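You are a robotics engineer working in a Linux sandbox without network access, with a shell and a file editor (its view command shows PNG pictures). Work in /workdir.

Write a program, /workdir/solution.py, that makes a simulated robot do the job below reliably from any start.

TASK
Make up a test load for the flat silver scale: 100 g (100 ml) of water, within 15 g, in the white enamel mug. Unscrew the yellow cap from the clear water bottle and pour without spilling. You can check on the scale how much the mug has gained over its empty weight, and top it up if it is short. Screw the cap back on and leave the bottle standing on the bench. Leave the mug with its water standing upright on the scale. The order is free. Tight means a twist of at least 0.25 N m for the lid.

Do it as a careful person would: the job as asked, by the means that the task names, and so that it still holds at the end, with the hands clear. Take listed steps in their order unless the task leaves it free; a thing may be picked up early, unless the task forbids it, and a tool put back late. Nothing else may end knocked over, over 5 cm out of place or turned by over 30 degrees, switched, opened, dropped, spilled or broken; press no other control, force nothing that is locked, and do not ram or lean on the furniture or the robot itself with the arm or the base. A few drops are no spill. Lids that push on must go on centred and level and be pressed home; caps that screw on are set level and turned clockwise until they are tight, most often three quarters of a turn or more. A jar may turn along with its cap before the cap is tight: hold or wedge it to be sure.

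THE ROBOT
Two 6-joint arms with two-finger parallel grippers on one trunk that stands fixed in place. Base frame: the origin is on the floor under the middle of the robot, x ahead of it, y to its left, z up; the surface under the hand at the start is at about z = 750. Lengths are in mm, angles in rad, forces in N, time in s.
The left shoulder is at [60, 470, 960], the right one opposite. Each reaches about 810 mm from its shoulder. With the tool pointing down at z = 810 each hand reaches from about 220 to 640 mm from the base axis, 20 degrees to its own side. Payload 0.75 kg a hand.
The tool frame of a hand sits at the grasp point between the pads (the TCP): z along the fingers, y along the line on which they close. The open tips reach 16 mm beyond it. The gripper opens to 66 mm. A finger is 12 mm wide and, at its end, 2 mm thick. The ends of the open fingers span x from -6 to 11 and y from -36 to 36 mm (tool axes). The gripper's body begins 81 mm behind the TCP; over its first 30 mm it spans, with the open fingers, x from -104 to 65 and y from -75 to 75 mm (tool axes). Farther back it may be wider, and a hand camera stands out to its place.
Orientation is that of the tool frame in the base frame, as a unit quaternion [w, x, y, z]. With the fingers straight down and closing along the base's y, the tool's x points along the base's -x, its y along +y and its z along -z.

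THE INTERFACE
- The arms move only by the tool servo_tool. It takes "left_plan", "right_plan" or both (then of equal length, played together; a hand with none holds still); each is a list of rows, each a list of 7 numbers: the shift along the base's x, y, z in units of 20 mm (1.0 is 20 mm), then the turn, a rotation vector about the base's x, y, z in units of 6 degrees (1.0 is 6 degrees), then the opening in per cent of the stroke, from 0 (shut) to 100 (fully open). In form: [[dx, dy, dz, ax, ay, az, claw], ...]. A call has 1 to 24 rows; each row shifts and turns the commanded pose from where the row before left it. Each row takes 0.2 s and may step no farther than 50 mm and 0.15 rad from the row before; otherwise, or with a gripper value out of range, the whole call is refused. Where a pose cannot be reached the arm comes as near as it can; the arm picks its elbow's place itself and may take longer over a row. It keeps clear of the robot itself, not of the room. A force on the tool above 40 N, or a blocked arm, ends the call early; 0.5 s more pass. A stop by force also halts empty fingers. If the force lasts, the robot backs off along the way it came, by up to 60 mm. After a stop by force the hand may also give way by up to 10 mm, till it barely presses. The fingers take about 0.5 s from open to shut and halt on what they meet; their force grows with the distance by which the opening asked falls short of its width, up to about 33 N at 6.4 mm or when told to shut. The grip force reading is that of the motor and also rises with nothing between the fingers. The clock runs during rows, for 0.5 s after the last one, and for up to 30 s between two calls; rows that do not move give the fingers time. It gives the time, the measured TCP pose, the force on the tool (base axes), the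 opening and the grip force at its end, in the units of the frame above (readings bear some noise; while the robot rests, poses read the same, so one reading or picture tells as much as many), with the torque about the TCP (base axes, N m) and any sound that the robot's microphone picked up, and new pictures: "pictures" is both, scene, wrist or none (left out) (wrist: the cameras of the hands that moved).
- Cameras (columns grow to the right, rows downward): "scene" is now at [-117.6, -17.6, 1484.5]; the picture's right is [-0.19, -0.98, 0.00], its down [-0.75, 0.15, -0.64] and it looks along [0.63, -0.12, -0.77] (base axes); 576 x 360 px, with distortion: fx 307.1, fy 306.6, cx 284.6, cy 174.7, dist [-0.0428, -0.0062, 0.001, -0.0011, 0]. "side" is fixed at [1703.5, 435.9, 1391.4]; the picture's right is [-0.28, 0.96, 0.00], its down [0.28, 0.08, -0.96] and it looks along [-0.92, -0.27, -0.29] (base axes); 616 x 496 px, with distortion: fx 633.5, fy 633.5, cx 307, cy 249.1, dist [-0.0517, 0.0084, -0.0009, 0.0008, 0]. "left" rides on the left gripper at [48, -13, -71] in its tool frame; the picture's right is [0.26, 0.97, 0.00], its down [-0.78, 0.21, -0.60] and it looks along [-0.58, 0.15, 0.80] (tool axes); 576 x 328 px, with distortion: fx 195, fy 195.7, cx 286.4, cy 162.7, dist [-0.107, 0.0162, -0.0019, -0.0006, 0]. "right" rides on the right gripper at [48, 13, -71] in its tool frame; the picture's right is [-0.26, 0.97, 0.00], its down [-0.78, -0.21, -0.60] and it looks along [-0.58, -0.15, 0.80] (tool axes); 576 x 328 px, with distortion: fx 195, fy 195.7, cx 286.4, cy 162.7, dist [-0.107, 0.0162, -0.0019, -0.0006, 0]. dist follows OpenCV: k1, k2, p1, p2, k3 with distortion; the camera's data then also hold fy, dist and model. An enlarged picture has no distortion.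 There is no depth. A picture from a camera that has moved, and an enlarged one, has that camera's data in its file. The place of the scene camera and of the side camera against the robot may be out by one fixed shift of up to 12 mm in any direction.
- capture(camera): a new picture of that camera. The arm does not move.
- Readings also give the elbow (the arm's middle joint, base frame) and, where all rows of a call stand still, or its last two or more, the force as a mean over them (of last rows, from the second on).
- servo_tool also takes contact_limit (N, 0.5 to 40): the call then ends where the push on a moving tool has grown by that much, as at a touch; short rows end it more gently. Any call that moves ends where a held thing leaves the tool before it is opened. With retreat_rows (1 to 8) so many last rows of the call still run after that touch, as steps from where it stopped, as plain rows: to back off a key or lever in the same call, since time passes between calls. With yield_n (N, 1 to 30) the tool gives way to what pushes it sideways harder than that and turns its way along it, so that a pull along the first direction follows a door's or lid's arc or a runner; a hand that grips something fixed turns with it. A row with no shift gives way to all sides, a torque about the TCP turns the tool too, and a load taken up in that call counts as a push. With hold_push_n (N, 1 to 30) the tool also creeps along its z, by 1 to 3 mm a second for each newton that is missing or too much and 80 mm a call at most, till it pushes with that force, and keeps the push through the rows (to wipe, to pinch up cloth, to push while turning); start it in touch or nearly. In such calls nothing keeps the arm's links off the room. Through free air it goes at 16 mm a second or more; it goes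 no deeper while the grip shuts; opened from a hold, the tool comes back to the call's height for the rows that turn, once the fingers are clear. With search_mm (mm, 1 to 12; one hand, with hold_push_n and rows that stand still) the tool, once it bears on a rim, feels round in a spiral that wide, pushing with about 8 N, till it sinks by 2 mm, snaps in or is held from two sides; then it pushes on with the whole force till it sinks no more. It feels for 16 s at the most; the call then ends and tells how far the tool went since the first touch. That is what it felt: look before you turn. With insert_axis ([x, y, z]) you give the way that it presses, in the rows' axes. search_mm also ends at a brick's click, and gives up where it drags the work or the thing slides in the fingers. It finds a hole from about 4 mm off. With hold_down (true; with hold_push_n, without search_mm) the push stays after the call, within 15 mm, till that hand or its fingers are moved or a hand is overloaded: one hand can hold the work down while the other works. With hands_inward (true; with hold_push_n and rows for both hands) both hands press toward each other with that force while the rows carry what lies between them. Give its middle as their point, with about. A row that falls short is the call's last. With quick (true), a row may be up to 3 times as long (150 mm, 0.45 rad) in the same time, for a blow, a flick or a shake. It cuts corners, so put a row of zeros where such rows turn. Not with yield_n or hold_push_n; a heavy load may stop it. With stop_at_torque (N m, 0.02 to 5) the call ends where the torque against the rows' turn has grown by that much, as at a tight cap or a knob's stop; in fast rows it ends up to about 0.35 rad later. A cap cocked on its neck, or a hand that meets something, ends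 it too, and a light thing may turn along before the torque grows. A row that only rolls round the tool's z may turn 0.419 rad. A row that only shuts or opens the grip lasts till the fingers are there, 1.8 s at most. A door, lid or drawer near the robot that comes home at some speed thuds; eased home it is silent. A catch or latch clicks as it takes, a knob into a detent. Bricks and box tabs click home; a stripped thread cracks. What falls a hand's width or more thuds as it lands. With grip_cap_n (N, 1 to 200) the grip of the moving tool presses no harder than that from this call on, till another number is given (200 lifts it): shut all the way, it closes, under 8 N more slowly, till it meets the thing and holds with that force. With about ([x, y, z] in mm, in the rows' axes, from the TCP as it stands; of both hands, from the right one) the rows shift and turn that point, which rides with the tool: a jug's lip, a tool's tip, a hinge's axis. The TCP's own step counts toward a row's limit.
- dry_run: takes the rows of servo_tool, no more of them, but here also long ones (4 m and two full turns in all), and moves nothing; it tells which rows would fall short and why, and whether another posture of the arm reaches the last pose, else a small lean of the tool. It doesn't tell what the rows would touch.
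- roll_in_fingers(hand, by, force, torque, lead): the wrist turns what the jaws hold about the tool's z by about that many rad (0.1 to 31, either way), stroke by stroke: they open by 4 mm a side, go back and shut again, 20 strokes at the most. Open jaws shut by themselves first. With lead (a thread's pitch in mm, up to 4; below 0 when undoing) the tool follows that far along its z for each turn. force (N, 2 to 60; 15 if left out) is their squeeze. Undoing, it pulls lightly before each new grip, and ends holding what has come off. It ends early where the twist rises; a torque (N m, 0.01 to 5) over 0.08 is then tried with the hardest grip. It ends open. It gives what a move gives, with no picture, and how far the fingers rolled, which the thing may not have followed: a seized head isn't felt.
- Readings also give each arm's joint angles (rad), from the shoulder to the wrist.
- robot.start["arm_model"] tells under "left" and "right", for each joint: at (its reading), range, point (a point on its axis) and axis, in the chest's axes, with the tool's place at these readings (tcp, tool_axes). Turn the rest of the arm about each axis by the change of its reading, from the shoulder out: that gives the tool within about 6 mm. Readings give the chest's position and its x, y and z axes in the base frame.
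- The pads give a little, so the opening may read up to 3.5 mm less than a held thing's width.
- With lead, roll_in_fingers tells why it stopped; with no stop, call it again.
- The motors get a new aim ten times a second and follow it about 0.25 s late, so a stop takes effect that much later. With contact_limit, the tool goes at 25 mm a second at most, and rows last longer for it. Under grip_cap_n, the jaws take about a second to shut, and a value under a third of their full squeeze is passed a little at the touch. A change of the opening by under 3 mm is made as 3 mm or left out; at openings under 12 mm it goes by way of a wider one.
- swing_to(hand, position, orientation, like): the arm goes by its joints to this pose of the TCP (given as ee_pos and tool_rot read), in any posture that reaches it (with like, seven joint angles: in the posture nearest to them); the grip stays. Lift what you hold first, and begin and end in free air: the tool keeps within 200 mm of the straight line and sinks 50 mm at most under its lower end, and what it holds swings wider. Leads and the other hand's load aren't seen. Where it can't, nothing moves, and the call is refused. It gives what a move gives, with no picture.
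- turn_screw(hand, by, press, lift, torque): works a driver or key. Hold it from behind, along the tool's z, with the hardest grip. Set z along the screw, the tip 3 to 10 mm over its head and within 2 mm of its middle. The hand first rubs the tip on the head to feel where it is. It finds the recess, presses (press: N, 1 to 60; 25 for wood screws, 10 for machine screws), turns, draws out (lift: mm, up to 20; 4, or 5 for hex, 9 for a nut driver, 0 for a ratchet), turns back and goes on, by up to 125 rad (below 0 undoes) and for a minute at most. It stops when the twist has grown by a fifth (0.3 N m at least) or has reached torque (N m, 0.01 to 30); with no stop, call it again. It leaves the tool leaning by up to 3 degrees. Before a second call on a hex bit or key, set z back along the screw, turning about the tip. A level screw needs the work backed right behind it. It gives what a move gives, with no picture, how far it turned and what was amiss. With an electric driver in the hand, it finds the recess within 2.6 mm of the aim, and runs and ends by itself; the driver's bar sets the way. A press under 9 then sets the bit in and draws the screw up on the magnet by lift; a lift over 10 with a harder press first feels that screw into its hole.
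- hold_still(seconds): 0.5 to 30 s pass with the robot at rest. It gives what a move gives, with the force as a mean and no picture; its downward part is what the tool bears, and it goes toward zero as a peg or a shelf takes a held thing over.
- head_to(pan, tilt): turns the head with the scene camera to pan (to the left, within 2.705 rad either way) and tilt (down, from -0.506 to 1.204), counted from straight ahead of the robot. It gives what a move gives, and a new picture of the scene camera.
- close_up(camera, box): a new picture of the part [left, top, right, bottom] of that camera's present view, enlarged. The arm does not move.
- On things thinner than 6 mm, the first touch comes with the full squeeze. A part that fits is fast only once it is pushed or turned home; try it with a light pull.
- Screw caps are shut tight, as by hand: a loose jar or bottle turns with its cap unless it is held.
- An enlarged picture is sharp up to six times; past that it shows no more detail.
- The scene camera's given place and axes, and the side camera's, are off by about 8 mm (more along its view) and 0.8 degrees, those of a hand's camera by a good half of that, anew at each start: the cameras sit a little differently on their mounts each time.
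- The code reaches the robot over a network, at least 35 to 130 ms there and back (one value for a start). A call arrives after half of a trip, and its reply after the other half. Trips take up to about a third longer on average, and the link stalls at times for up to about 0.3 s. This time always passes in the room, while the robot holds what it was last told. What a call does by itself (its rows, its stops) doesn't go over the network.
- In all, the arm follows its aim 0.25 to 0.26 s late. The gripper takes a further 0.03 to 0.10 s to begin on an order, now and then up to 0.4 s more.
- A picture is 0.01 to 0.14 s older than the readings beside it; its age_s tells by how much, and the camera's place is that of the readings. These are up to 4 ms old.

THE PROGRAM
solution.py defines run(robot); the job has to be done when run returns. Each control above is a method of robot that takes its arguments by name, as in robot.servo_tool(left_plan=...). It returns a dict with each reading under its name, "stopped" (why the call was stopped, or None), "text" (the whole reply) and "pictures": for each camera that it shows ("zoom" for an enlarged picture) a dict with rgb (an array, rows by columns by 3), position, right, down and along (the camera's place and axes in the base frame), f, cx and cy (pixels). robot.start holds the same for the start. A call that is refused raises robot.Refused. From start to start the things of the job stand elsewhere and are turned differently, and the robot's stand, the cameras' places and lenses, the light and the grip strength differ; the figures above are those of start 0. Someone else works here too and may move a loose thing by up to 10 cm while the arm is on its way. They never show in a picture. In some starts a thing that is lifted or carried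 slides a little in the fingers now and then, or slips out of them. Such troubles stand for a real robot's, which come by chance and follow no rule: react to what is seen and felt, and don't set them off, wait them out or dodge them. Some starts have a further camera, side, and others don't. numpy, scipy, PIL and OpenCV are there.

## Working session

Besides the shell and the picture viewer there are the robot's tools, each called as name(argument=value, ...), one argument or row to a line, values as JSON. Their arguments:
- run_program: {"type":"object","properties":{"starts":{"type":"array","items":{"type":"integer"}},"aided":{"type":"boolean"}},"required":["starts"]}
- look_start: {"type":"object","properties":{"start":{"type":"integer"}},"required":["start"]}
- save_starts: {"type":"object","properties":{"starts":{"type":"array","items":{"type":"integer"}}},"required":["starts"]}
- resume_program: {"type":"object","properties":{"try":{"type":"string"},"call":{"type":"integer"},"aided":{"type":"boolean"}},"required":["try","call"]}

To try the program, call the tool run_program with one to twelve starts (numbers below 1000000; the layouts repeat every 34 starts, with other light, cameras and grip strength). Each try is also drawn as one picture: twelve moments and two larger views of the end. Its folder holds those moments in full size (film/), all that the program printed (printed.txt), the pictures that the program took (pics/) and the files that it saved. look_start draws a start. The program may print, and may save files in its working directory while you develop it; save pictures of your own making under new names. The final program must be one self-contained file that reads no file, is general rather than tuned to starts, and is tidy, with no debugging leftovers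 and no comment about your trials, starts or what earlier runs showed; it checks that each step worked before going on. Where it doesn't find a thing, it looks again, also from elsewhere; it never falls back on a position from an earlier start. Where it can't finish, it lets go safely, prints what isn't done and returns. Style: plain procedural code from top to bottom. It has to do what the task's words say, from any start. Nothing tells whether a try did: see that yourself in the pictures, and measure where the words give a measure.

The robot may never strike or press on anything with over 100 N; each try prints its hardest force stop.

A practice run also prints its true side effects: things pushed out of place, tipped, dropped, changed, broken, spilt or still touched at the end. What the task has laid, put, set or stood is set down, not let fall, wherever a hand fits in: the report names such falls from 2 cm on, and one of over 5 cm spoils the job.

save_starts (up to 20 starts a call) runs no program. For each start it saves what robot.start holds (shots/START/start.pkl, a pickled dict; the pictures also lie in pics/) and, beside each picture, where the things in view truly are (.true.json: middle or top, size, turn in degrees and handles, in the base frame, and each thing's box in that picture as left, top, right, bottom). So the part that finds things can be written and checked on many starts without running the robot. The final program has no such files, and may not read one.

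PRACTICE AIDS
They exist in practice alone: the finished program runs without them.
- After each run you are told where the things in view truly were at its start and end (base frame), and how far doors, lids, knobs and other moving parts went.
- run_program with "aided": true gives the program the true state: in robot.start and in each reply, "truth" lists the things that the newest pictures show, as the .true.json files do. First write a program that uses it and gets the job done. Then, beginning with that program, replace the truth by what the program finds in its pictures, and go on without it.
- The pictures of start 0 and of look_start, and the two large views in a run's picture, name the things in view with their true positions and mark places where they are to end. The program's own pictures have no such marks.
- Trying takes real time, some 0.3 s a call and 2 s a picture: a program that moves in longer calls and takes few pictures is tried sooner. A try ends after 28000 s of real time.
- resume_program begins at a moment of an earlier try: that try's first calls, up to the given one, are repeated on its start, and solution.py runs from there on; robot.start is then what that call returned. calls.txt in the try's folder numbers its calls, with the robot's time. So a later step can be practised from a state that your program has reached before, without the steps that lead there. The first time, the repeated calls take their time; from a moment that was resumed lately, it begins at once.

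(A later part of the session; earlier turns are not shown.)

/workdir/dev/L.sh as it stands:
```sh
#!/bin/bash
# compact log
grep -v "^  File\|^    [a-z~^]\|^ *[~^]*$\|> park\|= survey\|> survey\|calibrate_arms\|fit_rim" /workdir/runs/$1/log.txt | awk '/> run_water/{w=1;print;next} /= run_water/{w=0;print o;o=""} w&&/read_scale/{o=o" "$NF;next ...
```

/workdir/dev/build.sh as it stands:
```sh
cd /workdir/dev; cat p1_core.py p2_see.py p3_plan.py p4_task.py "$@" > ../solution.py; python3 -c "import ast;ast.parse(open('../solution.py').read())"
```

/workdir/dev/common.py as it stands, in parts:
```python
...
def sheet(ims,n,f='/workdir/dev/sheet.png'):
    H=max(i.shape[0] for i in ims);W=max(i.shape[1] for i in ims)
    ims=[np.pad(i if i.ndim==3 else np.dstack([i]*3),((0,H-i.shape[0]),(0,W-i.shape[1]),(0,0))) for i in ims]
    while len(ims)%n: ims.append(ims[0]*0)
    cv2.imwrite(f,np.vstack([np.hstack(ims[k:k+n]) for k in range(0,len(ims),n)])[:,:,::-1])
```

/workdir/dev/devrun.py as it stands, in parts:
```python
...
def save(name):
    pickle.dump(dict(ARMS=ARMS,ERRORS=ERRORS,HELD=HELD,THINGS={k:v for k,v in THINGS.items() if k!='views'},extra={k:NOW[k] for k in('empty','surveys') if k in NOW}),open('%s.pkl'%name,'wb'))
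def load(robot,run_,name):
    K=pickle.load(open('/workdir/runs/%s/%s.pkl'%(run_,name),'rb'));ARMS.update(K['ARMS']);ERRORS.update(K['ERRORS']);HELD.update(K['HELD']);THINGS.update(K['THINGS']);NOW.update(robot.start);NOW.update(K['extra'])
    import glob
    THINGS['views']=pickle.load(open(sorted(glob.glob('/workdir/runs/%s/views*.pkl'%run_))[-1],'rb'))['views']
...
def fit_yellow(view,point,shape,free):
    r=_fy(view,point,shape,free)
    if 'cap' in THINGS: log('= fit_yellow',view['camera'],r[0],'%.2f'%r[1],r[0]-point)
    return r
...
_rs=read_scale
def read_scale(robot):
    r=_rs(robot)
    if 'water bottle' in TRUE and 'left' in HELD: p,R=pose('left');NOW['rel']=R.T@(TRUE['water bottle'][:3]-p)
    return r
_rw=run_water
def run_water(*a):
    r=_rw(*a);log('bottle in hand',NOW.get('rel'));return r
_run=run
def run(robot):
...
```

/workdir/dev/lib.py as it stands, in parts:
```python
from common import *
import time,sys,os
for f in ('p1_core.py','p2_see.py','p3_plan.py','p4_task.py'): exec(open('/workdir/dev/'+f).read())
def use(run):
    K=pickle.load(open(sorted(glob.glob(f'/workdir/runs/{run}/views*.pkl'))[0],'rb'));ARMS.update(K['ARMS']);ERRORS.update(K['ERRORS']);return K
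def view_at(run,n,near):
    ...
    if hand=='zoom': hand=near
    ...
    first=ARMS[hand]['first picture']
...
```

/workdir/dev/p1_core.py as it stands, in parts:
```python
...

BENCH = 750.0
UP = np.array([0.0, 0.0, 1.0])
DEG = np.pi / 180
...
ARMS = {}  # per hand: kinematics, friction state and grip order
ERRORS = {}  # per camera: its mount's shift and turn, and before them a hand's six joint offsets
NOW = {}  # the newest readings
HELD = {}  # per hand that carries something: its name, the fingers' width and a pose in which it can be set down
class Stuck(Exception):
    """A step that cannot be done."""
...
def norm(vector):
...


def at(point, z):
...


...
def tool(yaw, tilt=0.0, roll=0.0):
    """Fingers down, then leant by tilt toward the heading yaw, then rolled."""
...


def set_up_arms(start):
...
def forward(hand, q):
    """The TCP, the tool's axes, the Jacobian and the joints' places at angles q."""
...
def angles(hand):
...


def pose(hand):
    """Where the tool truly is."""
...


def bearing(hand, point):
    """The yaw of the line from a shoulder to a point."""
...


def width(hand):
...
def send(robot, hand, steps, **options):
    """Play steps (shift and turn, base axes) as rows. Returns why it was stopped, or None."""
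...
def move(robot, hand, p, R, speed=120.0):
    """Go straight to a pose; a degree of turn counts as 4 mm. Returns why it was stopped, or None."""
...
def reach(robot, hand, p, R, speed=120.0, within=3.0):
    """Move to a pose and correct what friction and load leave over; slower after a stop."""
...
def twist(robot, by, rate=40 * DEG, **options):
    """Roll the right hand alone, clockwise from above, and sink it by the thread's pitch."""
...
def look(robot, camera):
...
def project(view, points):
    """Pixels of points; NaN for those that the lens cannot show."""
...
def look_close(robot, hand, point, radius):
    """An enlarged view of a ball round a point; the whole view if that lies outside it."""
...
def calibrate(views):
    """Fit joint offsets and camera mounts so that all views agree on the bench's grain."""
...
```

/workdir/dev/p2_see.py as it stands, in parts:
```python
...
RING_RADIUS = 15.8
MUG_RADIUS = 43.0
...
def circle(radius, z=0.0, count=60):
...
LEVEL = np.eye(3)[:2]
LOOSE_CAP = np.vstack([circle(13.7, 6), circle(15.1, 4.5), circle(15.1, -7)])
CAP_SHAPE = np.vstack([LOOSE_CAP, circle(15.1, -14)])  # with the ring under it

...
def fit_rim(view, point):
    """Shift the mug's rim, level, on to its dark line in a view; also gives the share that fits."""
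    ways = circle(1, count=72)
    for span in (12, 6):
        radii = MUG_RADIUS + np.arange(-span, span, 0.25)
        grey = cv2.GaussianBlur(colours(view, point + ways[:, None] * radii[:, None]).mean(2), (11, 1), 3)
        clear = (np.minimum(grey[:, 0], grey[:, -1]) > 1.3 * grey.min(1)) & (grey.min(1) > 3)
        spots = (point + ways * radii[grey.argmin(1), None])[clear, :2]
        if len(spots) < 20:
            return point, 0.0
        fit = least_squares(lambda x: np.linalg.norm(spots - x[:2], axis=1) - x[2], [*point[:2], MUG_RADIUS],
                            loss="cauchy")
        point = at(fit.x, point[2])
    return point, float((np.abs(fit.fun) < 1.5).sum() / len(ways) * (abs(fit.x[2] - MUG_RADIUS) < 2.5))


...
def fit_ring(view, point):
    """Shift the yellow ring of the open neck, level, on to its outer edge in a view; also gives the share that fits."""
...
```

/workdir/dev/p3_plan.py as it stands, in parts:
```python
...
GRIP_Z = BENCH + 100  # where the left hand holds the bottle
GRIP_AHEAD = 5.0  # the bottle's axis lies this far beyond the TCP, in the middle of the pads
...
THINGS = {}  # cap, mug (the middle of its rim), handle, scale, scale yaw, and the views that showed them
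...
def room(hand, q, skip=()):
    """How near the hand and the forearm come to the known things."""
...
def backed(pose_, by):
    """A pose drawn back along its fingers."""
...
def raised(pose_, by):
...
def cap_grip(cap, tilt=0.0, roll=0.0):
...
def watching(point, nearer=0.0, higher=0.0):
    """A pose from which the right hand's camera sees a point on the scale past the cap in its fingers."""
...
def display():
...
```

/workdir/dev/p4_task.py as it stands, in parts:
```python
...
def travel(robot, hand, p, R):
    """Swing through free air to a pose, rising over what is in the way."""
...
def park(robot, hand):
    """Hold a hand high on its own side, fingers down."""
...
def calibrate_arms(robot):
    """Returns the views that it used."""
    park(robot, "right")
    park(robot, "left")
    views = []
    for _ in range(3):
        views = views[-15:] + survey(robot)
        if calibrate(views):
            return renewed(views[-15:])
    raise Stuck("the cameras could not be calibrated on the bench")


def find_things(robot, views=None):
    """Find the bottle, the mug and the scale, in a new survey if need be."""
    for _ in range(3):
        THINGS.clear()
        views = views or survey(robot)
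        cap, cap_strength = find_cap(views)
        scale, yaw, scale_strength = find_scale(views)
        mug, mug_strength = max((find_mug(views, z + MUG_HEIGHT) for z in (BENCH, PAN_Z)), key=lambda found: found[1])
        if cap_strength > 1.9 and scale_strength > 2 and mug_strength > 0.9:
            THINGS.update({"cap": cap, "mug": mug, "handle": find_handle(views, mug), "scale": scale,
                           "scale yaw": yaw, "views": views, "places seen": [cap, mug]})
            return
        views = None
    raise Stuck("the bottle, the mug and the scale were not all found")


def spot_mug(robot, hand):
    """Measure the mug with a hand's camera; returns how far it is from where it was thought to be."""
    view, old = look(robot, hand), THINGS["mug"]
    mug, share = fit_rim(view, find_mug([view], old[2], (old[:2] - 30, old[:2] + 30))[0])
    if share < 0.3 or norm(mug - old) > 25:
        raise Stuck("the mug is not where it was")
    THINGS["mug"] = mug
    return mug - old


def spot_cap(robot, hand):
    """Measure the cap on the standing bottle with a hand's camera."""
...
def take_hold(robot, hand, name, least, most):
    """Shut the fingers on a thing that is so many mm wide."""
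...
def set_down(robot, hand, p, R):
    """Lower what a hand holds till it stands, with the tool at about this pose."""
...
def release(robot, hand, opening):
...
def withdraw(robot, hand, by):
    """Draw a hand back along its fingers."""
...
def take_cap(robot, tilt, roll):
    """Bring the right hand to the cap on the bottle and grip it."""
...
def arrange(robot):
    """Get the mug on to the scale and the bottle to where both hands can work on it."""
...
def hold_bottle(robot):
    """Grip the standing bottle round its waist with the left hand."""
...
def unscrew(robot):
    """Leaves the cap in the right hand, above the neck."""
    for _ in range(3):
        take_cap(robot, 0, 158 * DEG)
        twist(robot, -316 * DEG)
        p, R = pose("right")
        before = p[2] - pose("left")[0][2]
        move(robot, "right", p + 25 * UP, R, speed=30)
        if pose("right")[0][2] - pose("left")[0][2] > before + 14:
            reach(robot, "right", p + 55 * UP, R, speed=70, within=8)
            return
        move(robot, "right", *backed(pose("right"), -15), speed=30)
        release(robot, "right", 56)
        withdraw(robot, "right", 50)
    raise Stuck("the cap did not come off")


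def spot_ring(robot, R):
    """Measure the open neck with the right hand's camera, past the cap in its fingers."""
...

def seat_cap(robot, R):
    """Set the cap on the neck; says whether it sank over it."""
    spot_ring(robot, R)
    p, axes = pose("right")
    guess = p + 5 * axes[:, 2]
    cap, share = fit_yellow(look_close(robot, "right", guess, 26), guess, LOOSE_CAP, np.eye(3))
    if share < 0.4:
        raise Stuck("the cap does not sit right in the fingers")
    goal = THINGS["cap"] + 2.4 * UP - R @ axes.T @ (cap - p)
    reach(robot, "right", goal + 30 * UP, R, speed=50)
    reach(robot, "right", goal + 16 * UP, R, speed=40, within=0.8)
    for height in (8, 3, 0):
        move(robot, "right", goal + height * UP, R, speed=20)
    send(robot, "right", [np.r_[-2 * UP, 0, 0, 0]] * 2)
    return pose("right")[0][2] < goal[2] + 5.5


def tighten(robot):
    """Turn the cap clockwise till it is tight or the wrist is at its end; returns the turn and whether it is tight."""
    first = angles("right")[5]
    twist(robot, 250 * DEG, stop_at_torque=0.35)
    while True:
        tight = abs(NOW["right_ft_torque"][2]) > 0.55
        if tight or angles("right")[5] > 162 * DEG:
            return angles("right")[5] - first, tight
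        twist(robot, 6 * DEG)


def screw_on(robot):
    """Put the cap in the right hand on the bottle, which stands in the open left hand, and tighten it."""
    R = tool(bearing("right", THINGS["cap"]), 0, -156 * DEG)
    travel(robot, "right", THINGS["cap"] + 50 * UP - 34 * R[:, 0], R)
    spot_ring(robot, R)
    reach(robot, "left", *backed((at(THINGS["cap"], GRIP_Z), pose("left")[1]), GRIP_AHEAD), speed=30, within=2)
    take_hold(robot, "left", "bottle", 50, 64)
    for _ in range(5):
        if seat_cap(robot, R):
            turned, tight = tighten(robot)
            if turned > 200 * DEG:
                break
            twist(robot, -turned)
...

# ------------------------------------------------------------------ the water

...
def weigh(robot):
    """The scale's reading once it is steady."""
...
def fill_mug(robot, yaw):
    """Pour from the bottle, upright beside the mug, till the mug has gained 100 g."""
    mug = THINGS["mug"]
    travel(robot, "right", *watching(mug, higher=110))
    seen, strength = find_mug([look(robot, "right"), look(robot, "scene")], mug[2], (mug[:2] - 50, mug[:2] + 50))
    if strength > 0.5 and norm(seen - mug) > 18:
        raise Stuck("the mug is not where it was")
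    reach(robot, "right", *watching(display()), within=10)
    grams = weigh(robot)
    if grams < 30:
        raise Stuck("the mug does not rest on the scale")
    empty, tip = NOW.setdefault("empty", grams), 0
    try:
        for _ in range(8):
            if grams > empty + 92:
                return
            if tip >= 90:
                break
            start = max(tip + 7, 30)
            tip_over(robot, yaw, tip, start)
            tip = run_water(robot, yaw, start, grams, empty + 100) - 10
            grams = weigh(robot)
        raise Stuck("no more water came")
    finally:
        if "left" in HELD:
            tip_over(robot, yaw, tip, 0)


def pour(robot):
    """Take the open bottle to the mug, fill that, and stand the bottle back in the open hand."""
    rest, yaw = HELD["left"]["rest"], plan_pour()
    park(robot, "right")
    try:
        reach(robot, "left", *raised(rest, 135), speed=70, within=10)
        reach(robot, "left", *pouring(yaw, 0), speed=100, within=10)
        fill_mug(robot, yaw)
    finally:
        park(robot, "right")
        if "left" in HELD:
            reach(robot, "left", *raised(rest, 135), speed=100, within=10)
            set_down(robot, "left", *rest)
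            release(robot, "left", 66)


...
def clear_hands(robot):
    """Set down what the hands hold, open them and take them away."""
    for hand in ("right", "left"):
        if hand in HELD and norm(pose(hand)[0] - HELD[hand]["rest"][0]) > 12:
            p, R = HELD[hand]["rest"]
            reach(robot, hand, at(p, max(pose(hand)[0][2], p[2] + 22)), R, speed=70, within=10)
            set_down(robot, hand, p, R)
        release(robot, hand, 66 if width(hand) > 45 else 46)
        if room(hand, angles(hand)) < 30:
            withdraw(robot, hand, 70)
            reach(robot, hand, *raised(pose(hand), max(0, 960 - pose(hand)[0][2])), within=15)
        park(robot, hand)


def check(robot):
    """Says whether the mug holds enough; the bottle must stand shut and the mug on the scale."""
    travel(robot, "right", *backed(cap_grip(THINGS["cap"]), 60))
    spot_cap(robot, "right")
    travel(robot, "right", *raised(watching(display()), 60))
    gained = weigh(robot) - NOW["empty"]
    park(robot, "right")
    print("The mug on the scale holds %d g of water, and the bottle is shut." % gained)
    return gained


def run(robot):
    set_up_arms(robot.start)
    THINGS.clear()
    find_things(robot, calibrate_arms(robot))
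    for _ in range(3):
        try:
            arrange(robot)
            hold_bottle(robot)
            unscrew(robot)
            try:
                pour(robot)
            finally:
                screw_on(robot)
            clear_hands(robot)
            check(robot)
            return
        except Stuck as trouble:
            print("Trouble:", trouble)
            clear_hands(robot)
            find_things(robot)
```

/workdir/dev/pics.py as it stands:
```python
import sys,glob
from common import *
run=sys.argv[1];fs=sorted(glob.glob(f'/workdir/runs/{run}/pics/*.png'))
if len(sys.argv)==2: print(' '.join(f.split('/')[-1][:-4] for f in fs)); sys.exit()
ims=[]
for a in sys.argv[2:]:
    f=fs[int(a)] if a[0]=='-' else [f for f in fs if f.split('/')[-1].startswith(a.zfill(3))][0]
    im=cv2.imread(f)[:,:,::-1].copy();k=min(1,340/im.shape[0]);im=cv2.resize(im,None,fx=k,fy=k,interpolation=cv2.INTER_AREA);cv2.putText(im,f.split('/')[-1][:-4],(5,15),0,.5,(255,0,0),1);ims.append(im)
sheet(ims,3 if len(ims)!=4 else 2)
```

```bash
cd /workdir/dev; for s in 3 11 17; do ./L.sh 021_start$s 150 | sed -n '/> screw_on/,/= tighten/p' | grep -v "> spot_ring\|twist"; echo; done; python3 pics.py 021_start4 168 171 
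```

```text
 252 292 > screw_on 
 258 301 TRUTH lid [283 -107 998] y-87 t3
 258 301 = fit_ring .. [320.9 -91.5 950. ] -> ([321.8 -93.4 950. ] 0.65) 
 261 305 = take_hold left bottle 50 64 -> None @[320.8 -88.9 849.5] w58.5 F[-3. 6. 7.] T0.01
 262 305 TRUTH bottle [314 -92 857] y-33 t0
 264 306 = fit_ring .. [321.8 -93.4 950. ] -> ([323. -95.8 950. ] 0.54) 
 265 306 = fit_yellow right [295.5 -111.6 1002.7] 0.83 [3.8 -0.7 5.5]
 275 314 reach right [319.2 -95.1 977.9] calls 8 miss [0.4 0.5 -0.2] F [2. 2. -5.]
 279 319 = seat_cap [tilt0] -> False @[319.8 -94.1 971.4] w30.6 F[6. 7. 26.] T0.01
 285 324 TRUTH lid [285 -110 1000] y-88 t6
 285 324 = fit_ring .. [323. -95.8 950. ] -> ([322.6 -97. 950. ] 0.56) 
 286 324 = fit_yellow right [296.1 -114.2 1003.6] 0.81 [2.3 -0.3 5.5]
 302 338 reach right [320.2 -96.7 977.9] calls 14 miss [-1.2 -0. -1.6] F [-3. -4. -6.]
 306 342 = seat_cap [tilt0] -> True @[322.2 -96.5 966.3] w30.3 F[7. 11. 24.] T0.01
 312 352 = tighten -> (4.75 True) @[321.9 -98.5 960.4] w29.4 F[-1. -3. 14.] T0.65

 297 363 > screw_on 
 302 372 TRUTH lid [294 -109 998] y137 t1
 302 372 = fit_ring .. [322.1 -92.8 950. ] -> ([321.5 -93.9 950. ] 0.78) 
 305 376 = take_hold left bottle 50 64 -> None @[320. -89.7 850.4] w58.3 F[-0. -1. 7.] T0.18
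 306 376 TRUTH bottle [323 -95 857] y177 t0
 308 377 = fit_ring .. [321.5 -93.9 950. ] -> ([323.4 -92.9 950. ] 0.75) 
 309 377 = fit_yellow right [295.1 -108.7 1003.1] 0.83 [3.5 1.3 6.2]
 320 387 reach right [319.9 -94.3 977.2] calls 10 miss [-0.4 0.5 -0.4] F [12. 18. 1.]
 324 392 = seat_cap [tilt0] -> False @[320.6 -93.8 966.7] w30.0 F[3. 4. 24.] T0.03
 330 398 TRUTH lid [293 -111 997] y134 t2
 330 398 = fit_ring .. [323.4 -92.9 950. ] -> ([321.9 -94. 950. ] 0.79) 
 331 398 = fit_yellow right [295.9 -109.8 1000.9] 0.81 [3.4 1.2 4.4]
 341 408 reach right [318.5 -95.1 979. ] calls 9 miss [0.3 0.4 -0.2] F [12. 17. 3.]
 345 412 = seat_cap [tilt0] -> True @[320.3 -94.8 966.7] w30.0 F[5. 7. 23.] T0.02
 350 423 = tighten -> (4.65 True) @[321.4 -96.3 963.3] w30.0 F[5. 2. 19.] T0.56

 301 355 > screw_on 
 306 364 TRUTH lid [286 -111 996] y-8 t2
 306 364 = fit_ring .. [316.1 -91.8 950. ] -> ([315. -94.3 950. ] 0.65) 
 311 369 = take_hold left bottle 50 64 -> None @[312.9 -88.6 851.8] w58.7 F[1. -2. 2.] T0.18
 312 369 TRUTH bottle [312 -95 857] y30 t1
 315 371 TRUTH lid [285 -114 998] y-9 t3
 315 371 = fit_ring .. [315. -94.3 950. ] -> ([311.3 -94.2 950. ] 0.56) 
 316 371 = fit_yellow right [287.9 -114. 1000.1] 0.92 [2. -0.9 4.5]
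 322 376 reach right [309.3 -93.3 978.9] calls 5 miss [0.2 -0.2 -0.3] F [-1. -4. -7.]
 326 381 = seat_cap [tilt0] -> False @[310.6 -91.9 969.6] w30.4 F[8. 12. 29.] T0.03
 332 387 TRUTH lid [281 -113 1002] y-9 t8
 332 387 = fit_ring .. [311.3 -94.2 950. ] -> ([311.3 -94.2 950. ] 0.54) 
 333 387 = fit_yellow right [283.5 -112.7 1002.9] 0.88 [1.4 -0.7 4.6]
 341 395 = seat_cap [tilt0] -> True @[310.5 -92.9 965. ] w30.2 F[9. 13. 13.] T-0.01
 347 406 = tighten -> (4.73 True) @[309.7 -94.1 961.1] w30.2 F[4. 4. 8.] T0.59
```

View /workdir/dev/sheet.png

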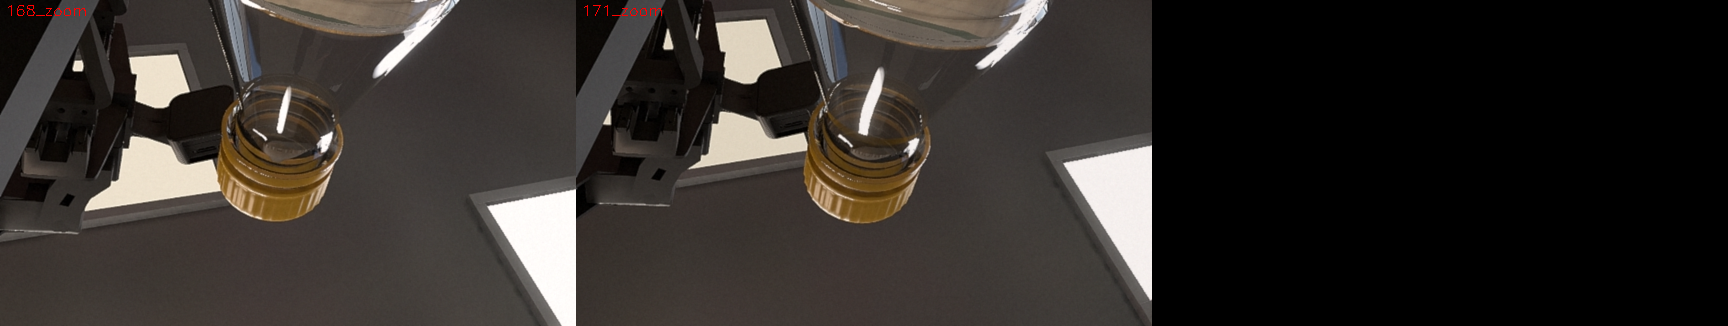

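```bash
cd /workdir/dev; python3 - <<'E'
import json,glob
for t in json.load(open(glob.glob('/workdir/shots/0/pics/*scene.true.json')[0]))['things']:
    if t['name'] in('lid','water bottle','enamel mug'): print(t)
E
for s in 3 4 11 17; do python3 pics.py 021_start$s | tr ' ' '\n' | tail -22 | tr '\n' ' '; echo; done
```

```text
{'name': 'water bottle', 'centre': [396.0, -175.0, 856.0], 'size': [64.0, 64.0, 213.0], 'yaw': -65.0, 'tilt': 0, 'foot_top_z': [750.0, 963.0], 'box': [292, 149, 317, 204]}
{'name': 'enamel mug', 'centre': [335.0, -19.0, 790.0], 'size': [118.0, 86.0, 80.0], 'yaw': 63.0, 'tilt': 0, 'foot_top_z': [750.0, 830.0], 'handles': [[361.0, 32.0, 801.0]], 'box': [230, 194, 273, 237]}
{'name': 'lid', 'centre': [396.0, -175.0, 960.0], 'size': [32.0, 32.0, 13.0], 'yaw': -65.0, 'tilt': 0, 'foot_top_z': [953.0, 966.0], 'box': [300, 140, 313, 152]}
249_zoom 252_zoom 254_zoom 256_zoom 258_zoom 260_zoom 262_zoom 277_scene 279_scene 285_zoom 289_scene 291_zoom 292_zoom 313_zoom 314_zoom 343_scene 345_zoom 347_scene 352_scene 357_zoom 360_zoom 362_zoom 
291_zoom 293_zoom 295_zoom 297_zoom 299_zoom 301_zoom 303_zoom 315_scene 317_scene 323_zoom 327_scene 329_zoom 330_zoom 347_zoom 348_zoom 365_scene 367_zoom 369_scene 374_scene 379_zoom 382_zoom 384_zoom 
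298_zoom 300_zoom 302_zoom 304_zoom 306_zoom 309_zoom 311_zoom 324_scene 326_scene 331_zoom 335_scene 337_zoom 338_zoom 360_zoom 361_zoom 383_scene 385_zoom 387_scene 392_scene 397_zoom 400_zoom 402_zoom 
300_zoom 302_zoom 304_zoom 306_zoom 308_zoom 310_zoom 312_zoom 327_scene 329_scene 334_zoom 340_scene 343_zoom 344_zoom 360_zoom 361_zoom 378_scene 381_zoom 383_scene 388_scene 393_zoom 396_zoom 398_zoom 
```

```bash
cd /workdir/dev; cat > t32.py <<'E'
from lib import *
ims=[]
def shape(r,a=13.7): return np.vstack([circle(r-1.4, 6.3), circle(r, 4.8), circle(r, -6.5)])
for run,ns,rs in (('021_start3',(292,314),(291,313)),('021_start4',(330,348),(329,347)),('021_start11',(338,361),(337,360)),('021_start17',(344,361),(343,360))):
    use(run)
    for n,rn in zip(ns,rs):
        v=view_at(run,n,'right');p,R=forward('right',v['q']+ERRORS['right'][:6])[:2]
        out=[]
        for r in (15.1,15.5,15.8,16.1):
            c,sh=fit_yellow(v,p+5*R[:,2],shape(r),np.eye(3));out.append('%s %.2f'%(R.T@(c-p),sh))
        print(run,n,*out)
        c,sh=fit_yellow(v,p+5*R[:,2],shape(15.8),np.eye(3))
        im=v['rgb'].copy()
        for u in project(v,c+shape(15.8)): cv2.circle(im,tuple(np.round(u).astype(int)),1,(255,0,0),-1)
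        if n==ns[0]:
            ims.append(im)
            v=view_at(run,rn,'right');o=p+34*R[:,0]-52*UP;c,sh=fit_ring(v,at(o,950));im=v['rgb'].copy()
            for u in project(v,c+circle(RING_RADIUS)): cv2.circle(im,tuple(np.round(u).astype(int)),1,(255,0,0),-1)
            ims.append(im)
sheet([cv2.resize(i,None,fx=400/max(i.shape),fy=400/max(i.shape)) for i in ims],4)
E
python3 t32.py
```

```text
021_start3 292 [ 3.5  1.9 -0.4] 0.83 [2.4 1.6 1.2] 0.83 [1.7 1.4 2.4] 0.83 [0.9 1.2 3.6] 0.83
021_start3 314 [ 2.8  1.2 -1. ] 0.81 [1.7 0.8 0.6] 0.81 [0.9 0.5 1.9] 0.81 [0.  0.3 3.1] 0.81
021_start4 330 [2.6 1.7 1.6] 0.90 [1.6 1.5 3.1] 0.90 [0.8 1.3 4.2] 0.90 [0.1 1.1 5.3] 0.90
021_start4 348 [1.6 1.2 2. ] 0.83 [0.6 1.  3.5] 0.83 [-0.2  0.8  4.6] 0.83 [-1.   0.6  5.7] 0.83
021_start11 338 [ 4.6 -0.1 -0.3] 0.83 [ 3.6 -0.2  1.2] 0.83 [ 2.8 -0.3  2.3] 0.83 [ 2.1 -0.3  3.5] 0.83
021_start11 361 [ 4.2 -0.2  1. ] 0.81 [ 3.2 -0.3  2.6] 0.81 [ 2.5 -0.4  3.8] 0.81 [ 1.7 -0.4  4.9] 0.81
021_start17 344 [0.6 1.5 1. ] 0.92 [-0.6  1.1  2.8] 0.94 [-1.4  0.8  4.1] 0.94 [-2.2  0.5  5.5] 0.96
021_start17 361 [-0.2  0.8  0.5] 0.88 [-1.4  0.3  2.4] 0.88 [-2.3 -0.   3.8] 0.88 [-3.2 -0.3  5.2] 0.88
```

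View /workdir/dev/sheet.png

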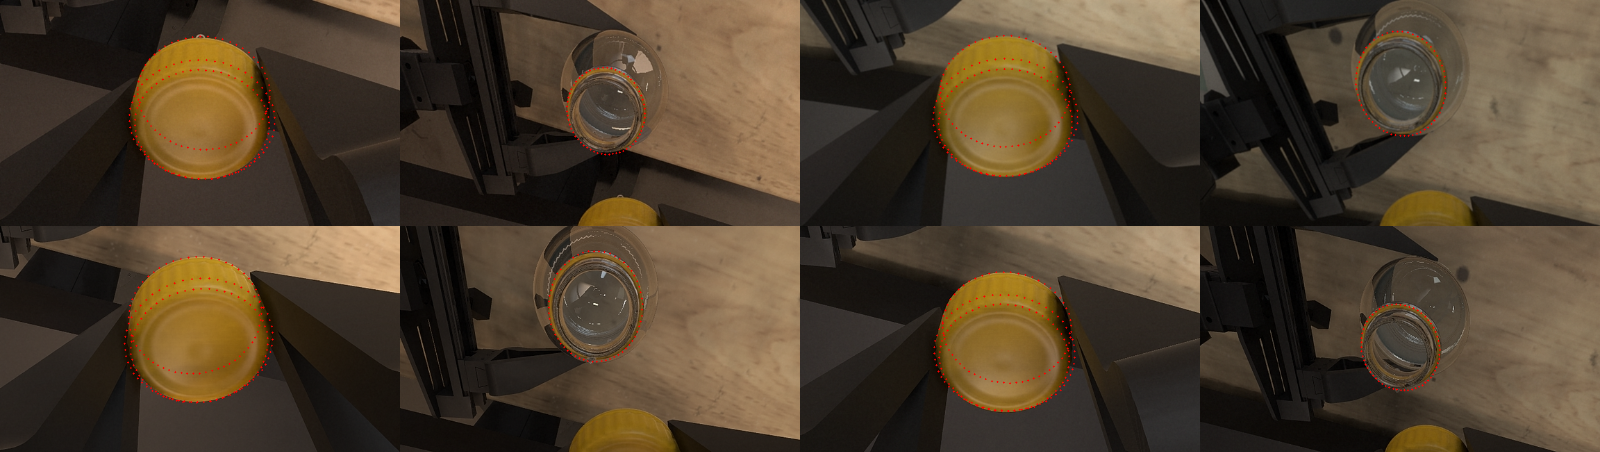

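```bash
cd /workdir/dev; python3 - <<'E'
import re
def sub(f,a,b):
    s=open(f).read();assert s.count(a)==1,(f,a,s.count(a));open(f,'w').write(s.replace(a,b))
sub('p2_see.py','''LOOSE_CAP = np.vstack([circle(13.7, 6), circle(15.1, 4.5), circle(15.1, -7)])
CAP_SHAPE = np.vstack([LOOSE_CAP, circle(15.1, -14)])''','''LOOSE_CAP = np.vstack([circle(14.5, 6.3), circle(15.9, 4.8), circle(15.9, -6.5)])
CAP_SHAPE = np.vstack([LOOSE_CAP, circle(RING_RADIUS, -14)])''')
sub('p2_see.py','''    """Shift the mug's rim, level, on to its dark line in a view; also gives the share that fits."""
    ways = circle(1, count=72)
''','''    """Shift the mug's rim on to its dark line in a view; also gives the share that fits."""
    ways = circle(1, count=72)
''')
sub('p2_see.py','''        point = at(fit.x, point[2])
    return point, float((np.abs(fit.fun) < 1.5).sum() / len(ways) * (abs(fit.x[2] - MUG_RADIUS) < 2.5))''','''        size = np.clip(fit.x[2] / MUG_RADIUS, 0.9, 1.1)
        point = view["place"] + (at(fit.x, point[2]) - view["place"]) / size
    return point, float((np.abs(fit.fun) < 1.5).sum() / len(ways) * (abs(size - 1) < 0.06))''')
sub('p4_task.py','mug_strength > 0.9','mug_strength > 0.5')
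sub('p4_task.py','''    if share < 0.3 or norm(mug - old) > 25:''','''    if share < 0.25 or norm(mug - old) > 25:''')
s=open('p4_task.py').read()
a=s.index('def seat_cap');b=s.index('# ------------------------------------------------------------------ the water')
s=s[:a]+'''def seat_cap(robot, R):
    """Set the cap on the neck; says whether it sank over it."""
    spot_ring(robot, R)
    p, axes = pose("right")
    guess = p + 4 * axes[:, 2]
    cap, share = fit_yellow(look_close(robot, "right", guess, 26), guess, LOOSE_CAP, np.eye(3))
    if share < 0.4:
        raise Stuck("the cap does not sit right in the fingers")
    goal = THINGS["cap"] + 2.4 * UP - R @ axes.T @ (cap - p)
    reach(robot, "right", goal + 28 * UP, R, speed=50)
    reach(robot, "right", goal + 14 * UP, R, speed=40, within=0.8)
    for height in (6, 1, -2):
        move(robot, "right", goal + height * UP, R, speed=20)
    send(robot, "right", [np.r_[-2 * UP, 0, 0, 0]] * 2)
    return pose("right")[0][2] < goal[2] + 3


def tighten(robot):
    """Turn the cap clockwise till it is tight or the wrist is at its end; returns the turn and whether it is tight."""
    first = angles("right")[5]
    twist(robot, 250 * DEG, stop_at_torque=0.35)
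    while True:
        tight = abs(NOW["right_ft_torque"][2]) > 0.55
        if tight or angles("right")[5] > 162 * DEG:
            return angles("right")[5] - first, tight
        twist(robot, 6 * DEG)


def screw_on(robot):
    """Put the cap in the right hand on the bottle, which stands in the left one, and tighten it."""
    release(robot, "left", 66)
    R = tool(bearing("right", THINGS["cap"]), 0, -156 * DEG)
    travel(robot, "right", THINGS["cap"] + 50 * UP - 34 * R[:, 0], R)
    spot_ring(robot, R)
    reach(robot, "left", *backed((at(THINGS["cap"], GRIP_Z), pose("left")[1]), GRIP_AHEAD), speed=30, within=2)
    take_hold(robot, "left", "bottle", 50, 64)
    for _ in range(6):
        if seat_cap(robot, R):
            seated = pose("right")[0][2]
            turned, tight = tighten(robot)
            if turned > 200 * DEG and (tight or pose("right")[0][2] < seated - 2):
                break
            twist(robot, -turned)
        reach(robot, "right", pose("right")[0] + 35 * UP, R, speed=40, within=8)
    else:
        raise Stuck("the cap did not go on the neck")
    for _ in range(3):
        release(robot, "right", 56)
        reach(robot, "right", *backed(pose("right"), 50), speed=70, within=8)
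        spot_cap(robot, "right")
        if tight:
            NOW["shut"] = True
            return
        take_cap(robot, 0, -156 * DEG)
        tight = tighten(robot)[1]
    raise Stuck("the cap did not get tight")


'''+s[b:]
a=s.index('def check(robot)')
s=s[:a]+'''def check(robot):
    """See that the cap is on the standing bottle, and weigh the mug with the hands clear."""
    travel(robot, "right", *backed(cap_grip(THINGS["cap"]), 60))
    spot_cap(robot, "right")
    travel(robot, "right", *raised(watching(display()), 60))
    NOW["gained"] = weigh(robot) - NOW["empty"]
    park(robot, "right")
    if NOW["gained"] < -20:
        raise Stuck("the mug does not rest on the scale")


def do_job(robot):
    """Look at the bench anew and do whatever is still to do."""
    clear_hands(robot)
    find_things(robot, None if NOW["calibrated"] else calibrate_arms(robot))
    arrange(robot)
    short = NOW["gained"] < WATER - 10
    if short or not NOW["shut"]:
        hold_bottle(robot)
        unscrew(robot)
        try:
            if short:
                pour(robot)
        finally:
            screw_on(robot)
        clear_hands(robot)
    check(robot)
    if NOW["gained"] < WATER - 10:
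        raise Stuck("the mug is short of water")


def run(robot):
    set_up_arms(robot.start)
    THINGS.clear()
    NOW.update(calibrated=False, shut=True, gained=0)
    for _ in range(6):
        try:
            do_job(robot)
            print("The mug on the scale has gained %d g, and the bottle stands shut." % NOW["gained"])
            if NOW["gained"] > WATER + 15:
                print("Not done: that is too much water.")
            return
        except (Stuck, robot.Refused) as trouble:
            print("Trouble:", trouble)
    try:
        clear_hands(robot)
    except (Stuck, robot.Refused) as trouble:
        print("The hands could not be cleared:", trouble)
    print("Not done: the mug has gained %d g of %d, and the bottle is %s."
          % (NOW["gained"], WATER, "shut" if NOW["shut"] else "not shut"))
'''
open('p4_task.py','w').write(s)
sub('p4_task.py','''    park(robot, "right")
    park(robot, "left")
    views = []
''','''    views = []
''')
sub('p4_task.py','''        if calibrate(views):
''','''        if calibrate(views):
            NOW["calibrated"] = True
''')
sub('p4_task.py','''        take_cap(robot, 0, 158 * DEG)
''','''        take_cap(robot, 0, 158 * DEG)
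        NOW["shut"] = False
''')
sub('p4_task.py','''            set_down(robot, "left", *rest)
            release(robot, "left", 66)
''','''            set_down(robot, "left", *rest)
''')
sub('p4_task.py','''            if grams > empty + 92:
''','''            NOW["gained"] = grams - empty
            if NOW["gained"] > WATER - 8:
''')
sub('p4_task.py','grams, empty + 100) - 10','grams, empty + WATER) - 10')
sub('p4_task.py','till the mug has gained 100 g."""','till the mug has gained enough."""')
sub('p4_task.py','''        release(robot, hand, 66 if width(hand) > 45 else 46)
        if room(hand, angles(hand)) < 30:
            withdraw(robot, hand, 70)''','''        release(robot, hand, 66 if width(hand) > 45 else 46)
        if "cap" in THINGS and room(hand, angles(hand)) < 30:
            withdraw(robot, hand, 70)''')
sub('p1_core.py','BENCH = 750.0\n','WATER = 100  # grams to pour\nBENCH = 750.0\n')
sub('p1_core.py','NOW = {}  # the newest readings','NOW = {}  # the newest readings, and how far the job has got')
sub('devrun.py',"for k in('empty','surveys')","for k in('empty','surveys','calibrated','shut','gained')")
sub('devrun.py',"""    r=_rs(robot)
""","""    r=_rs(robot)
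    if 'left' in HELD:
        NOW['n']=NOW.get('n',0)+1
        if NOW['n'] in (2,12,20):
            p,R=pose('left');V=[look_close(robot,'left',p+R@[-100,0,5],50),look(robot,'right')]
            pickle.dump(dict(ARMS=ARMS,ERRORS=ERRORS,views=V,truth=dict(TRUE),pose=(p,R)),open('neck%04d.pkl'%CALLS[0],'wb'))
""")
E
sh build.sh devrun.py; cat > t33.py <<'E'
from lib import *
for run,n,v,g,E in pickle.load(open('rimviews.pkl','rb')):
    p,sh=fit_rim(v,g);print(run,n,p,'%.2f'%sh)
E
python3 t33.py | awk '{printf "%s | ", $0; if(NR%2==0) print ""}'
```

```text
020_start0 050_left.png [331.2 -26.8 827.5] 0.89 | 020_start0 055_left.png [331.4 -26.7 827.3] 0.75 | 
020_start0 168_right.png [331. -26. 828.] 0.00 | 020_start0 079_left.png [394.2 251.4 847.3] 0.75 | 
020_start18 050_left.png [348.3 132.3 828.7] 0.64 | 020_start18 101_left.png [348.3 132.  828.5] 0.57 | 
020_start18 105_left.png [348.5 132.3 828.7] 0.56 | 020_start18 128_left.png [347.2 299.3 847.1] 0.54 | 
020_start26 050_left.png [571.3 218.8 828.5] 0.75 | 020_start26 054_left.png [571.5 218.7 828.1] 0.78 | 
020_start26 077_left.png [449.  379.  847.3] 0.76 | 020_start3 050_left.png [418.   30.7 827.8] 0.64 | 
020_start3 104_left.png [417.3  33.6 828.9] 0.96 | 020_start4 054_left.png [ 299.6 -147.3  830. ] 0.97 | 
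020_start4 057_left.png [ 300.  -148.   829.4] 0.78 | 020_start4 084_left.png [422.3  93.8 849.2] 0.79 | 
021_start10 087_right.png [ 626.6 -137.2  830.1] 0.83 | 021_start10 092_right.png [ 627.3 -136.8  829.4] 0.75 | 
021_start10 116_right.png [339.1 -77.4 832. ] 0.83 | 021_start10 170_left.png [343.4 -73.5 831.9] 0.85 | 
021_start10 173_left.png [343.3 -73.6 831.3] 0.79 | 021_start10 220_left.png [343.4 -73.4 831.5] 0.85 | 
021_start10 222_left.png [343.6 -73.9 831.2] 0.78 | 021_start11 085_right.png [599.3 -73.  827.5] 1.00 | 
021_start11 088_right.png [600.1 -71.9 827. ] 0.72 | 021_start11 110_right.png [342.5  -2.4 829. ] 0.88 | 
021_start11 117_left.png [346.4  -5.9 829. ] 0.76 | 021_start11 119_left.png [346.4  -6.3 828.8] 0.68 | 
021_start11 141_left.png [495.9 202.6 845. ] 0.69 | 021_start17 088_right.png [585.1 -59.8 829.9] 0.94 | 
021_start17 092_right.png [586.9 -58.9 829.4] 0.71 | 021_start17 114_right.png [331.   -3.3 828.9] 0.75 | 
021_start17 122_left.png [333.4  -1.6 828.1] 0.74 | 021_start17 125_left.png [333.6  -1.2 828.3] 0.62 | 
021_start17 144_left.png [530.2 201.3 847.1] 0.64 | 021_start22 050_left.png [505.6 152.  829. ] 0.78 | 
021_start3 050_left.png [506.4  46.2 830.3] 0.89 | 021_start3 056_left.png [507.6  45.4 829.4] 0.75 | 
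021_start3 079_left.png [603.3 202.9 848.2] 0.90 | 021_start4 051_right.png [ 297.  -149.7  831.3] 0.78 | 
021_start4 054_right.png [ 298.7 -148.4  830.1] 0.72 | 021_start4 108_right.png [ 296.9 -149.6  831.1] 0.81 | 
021_start4 110_right.png [ 298.6 -148.8  830.2] 0.72 | 021_start4 130_right.png [ 299.5 -141.5  828. ] 0.00 | 
```

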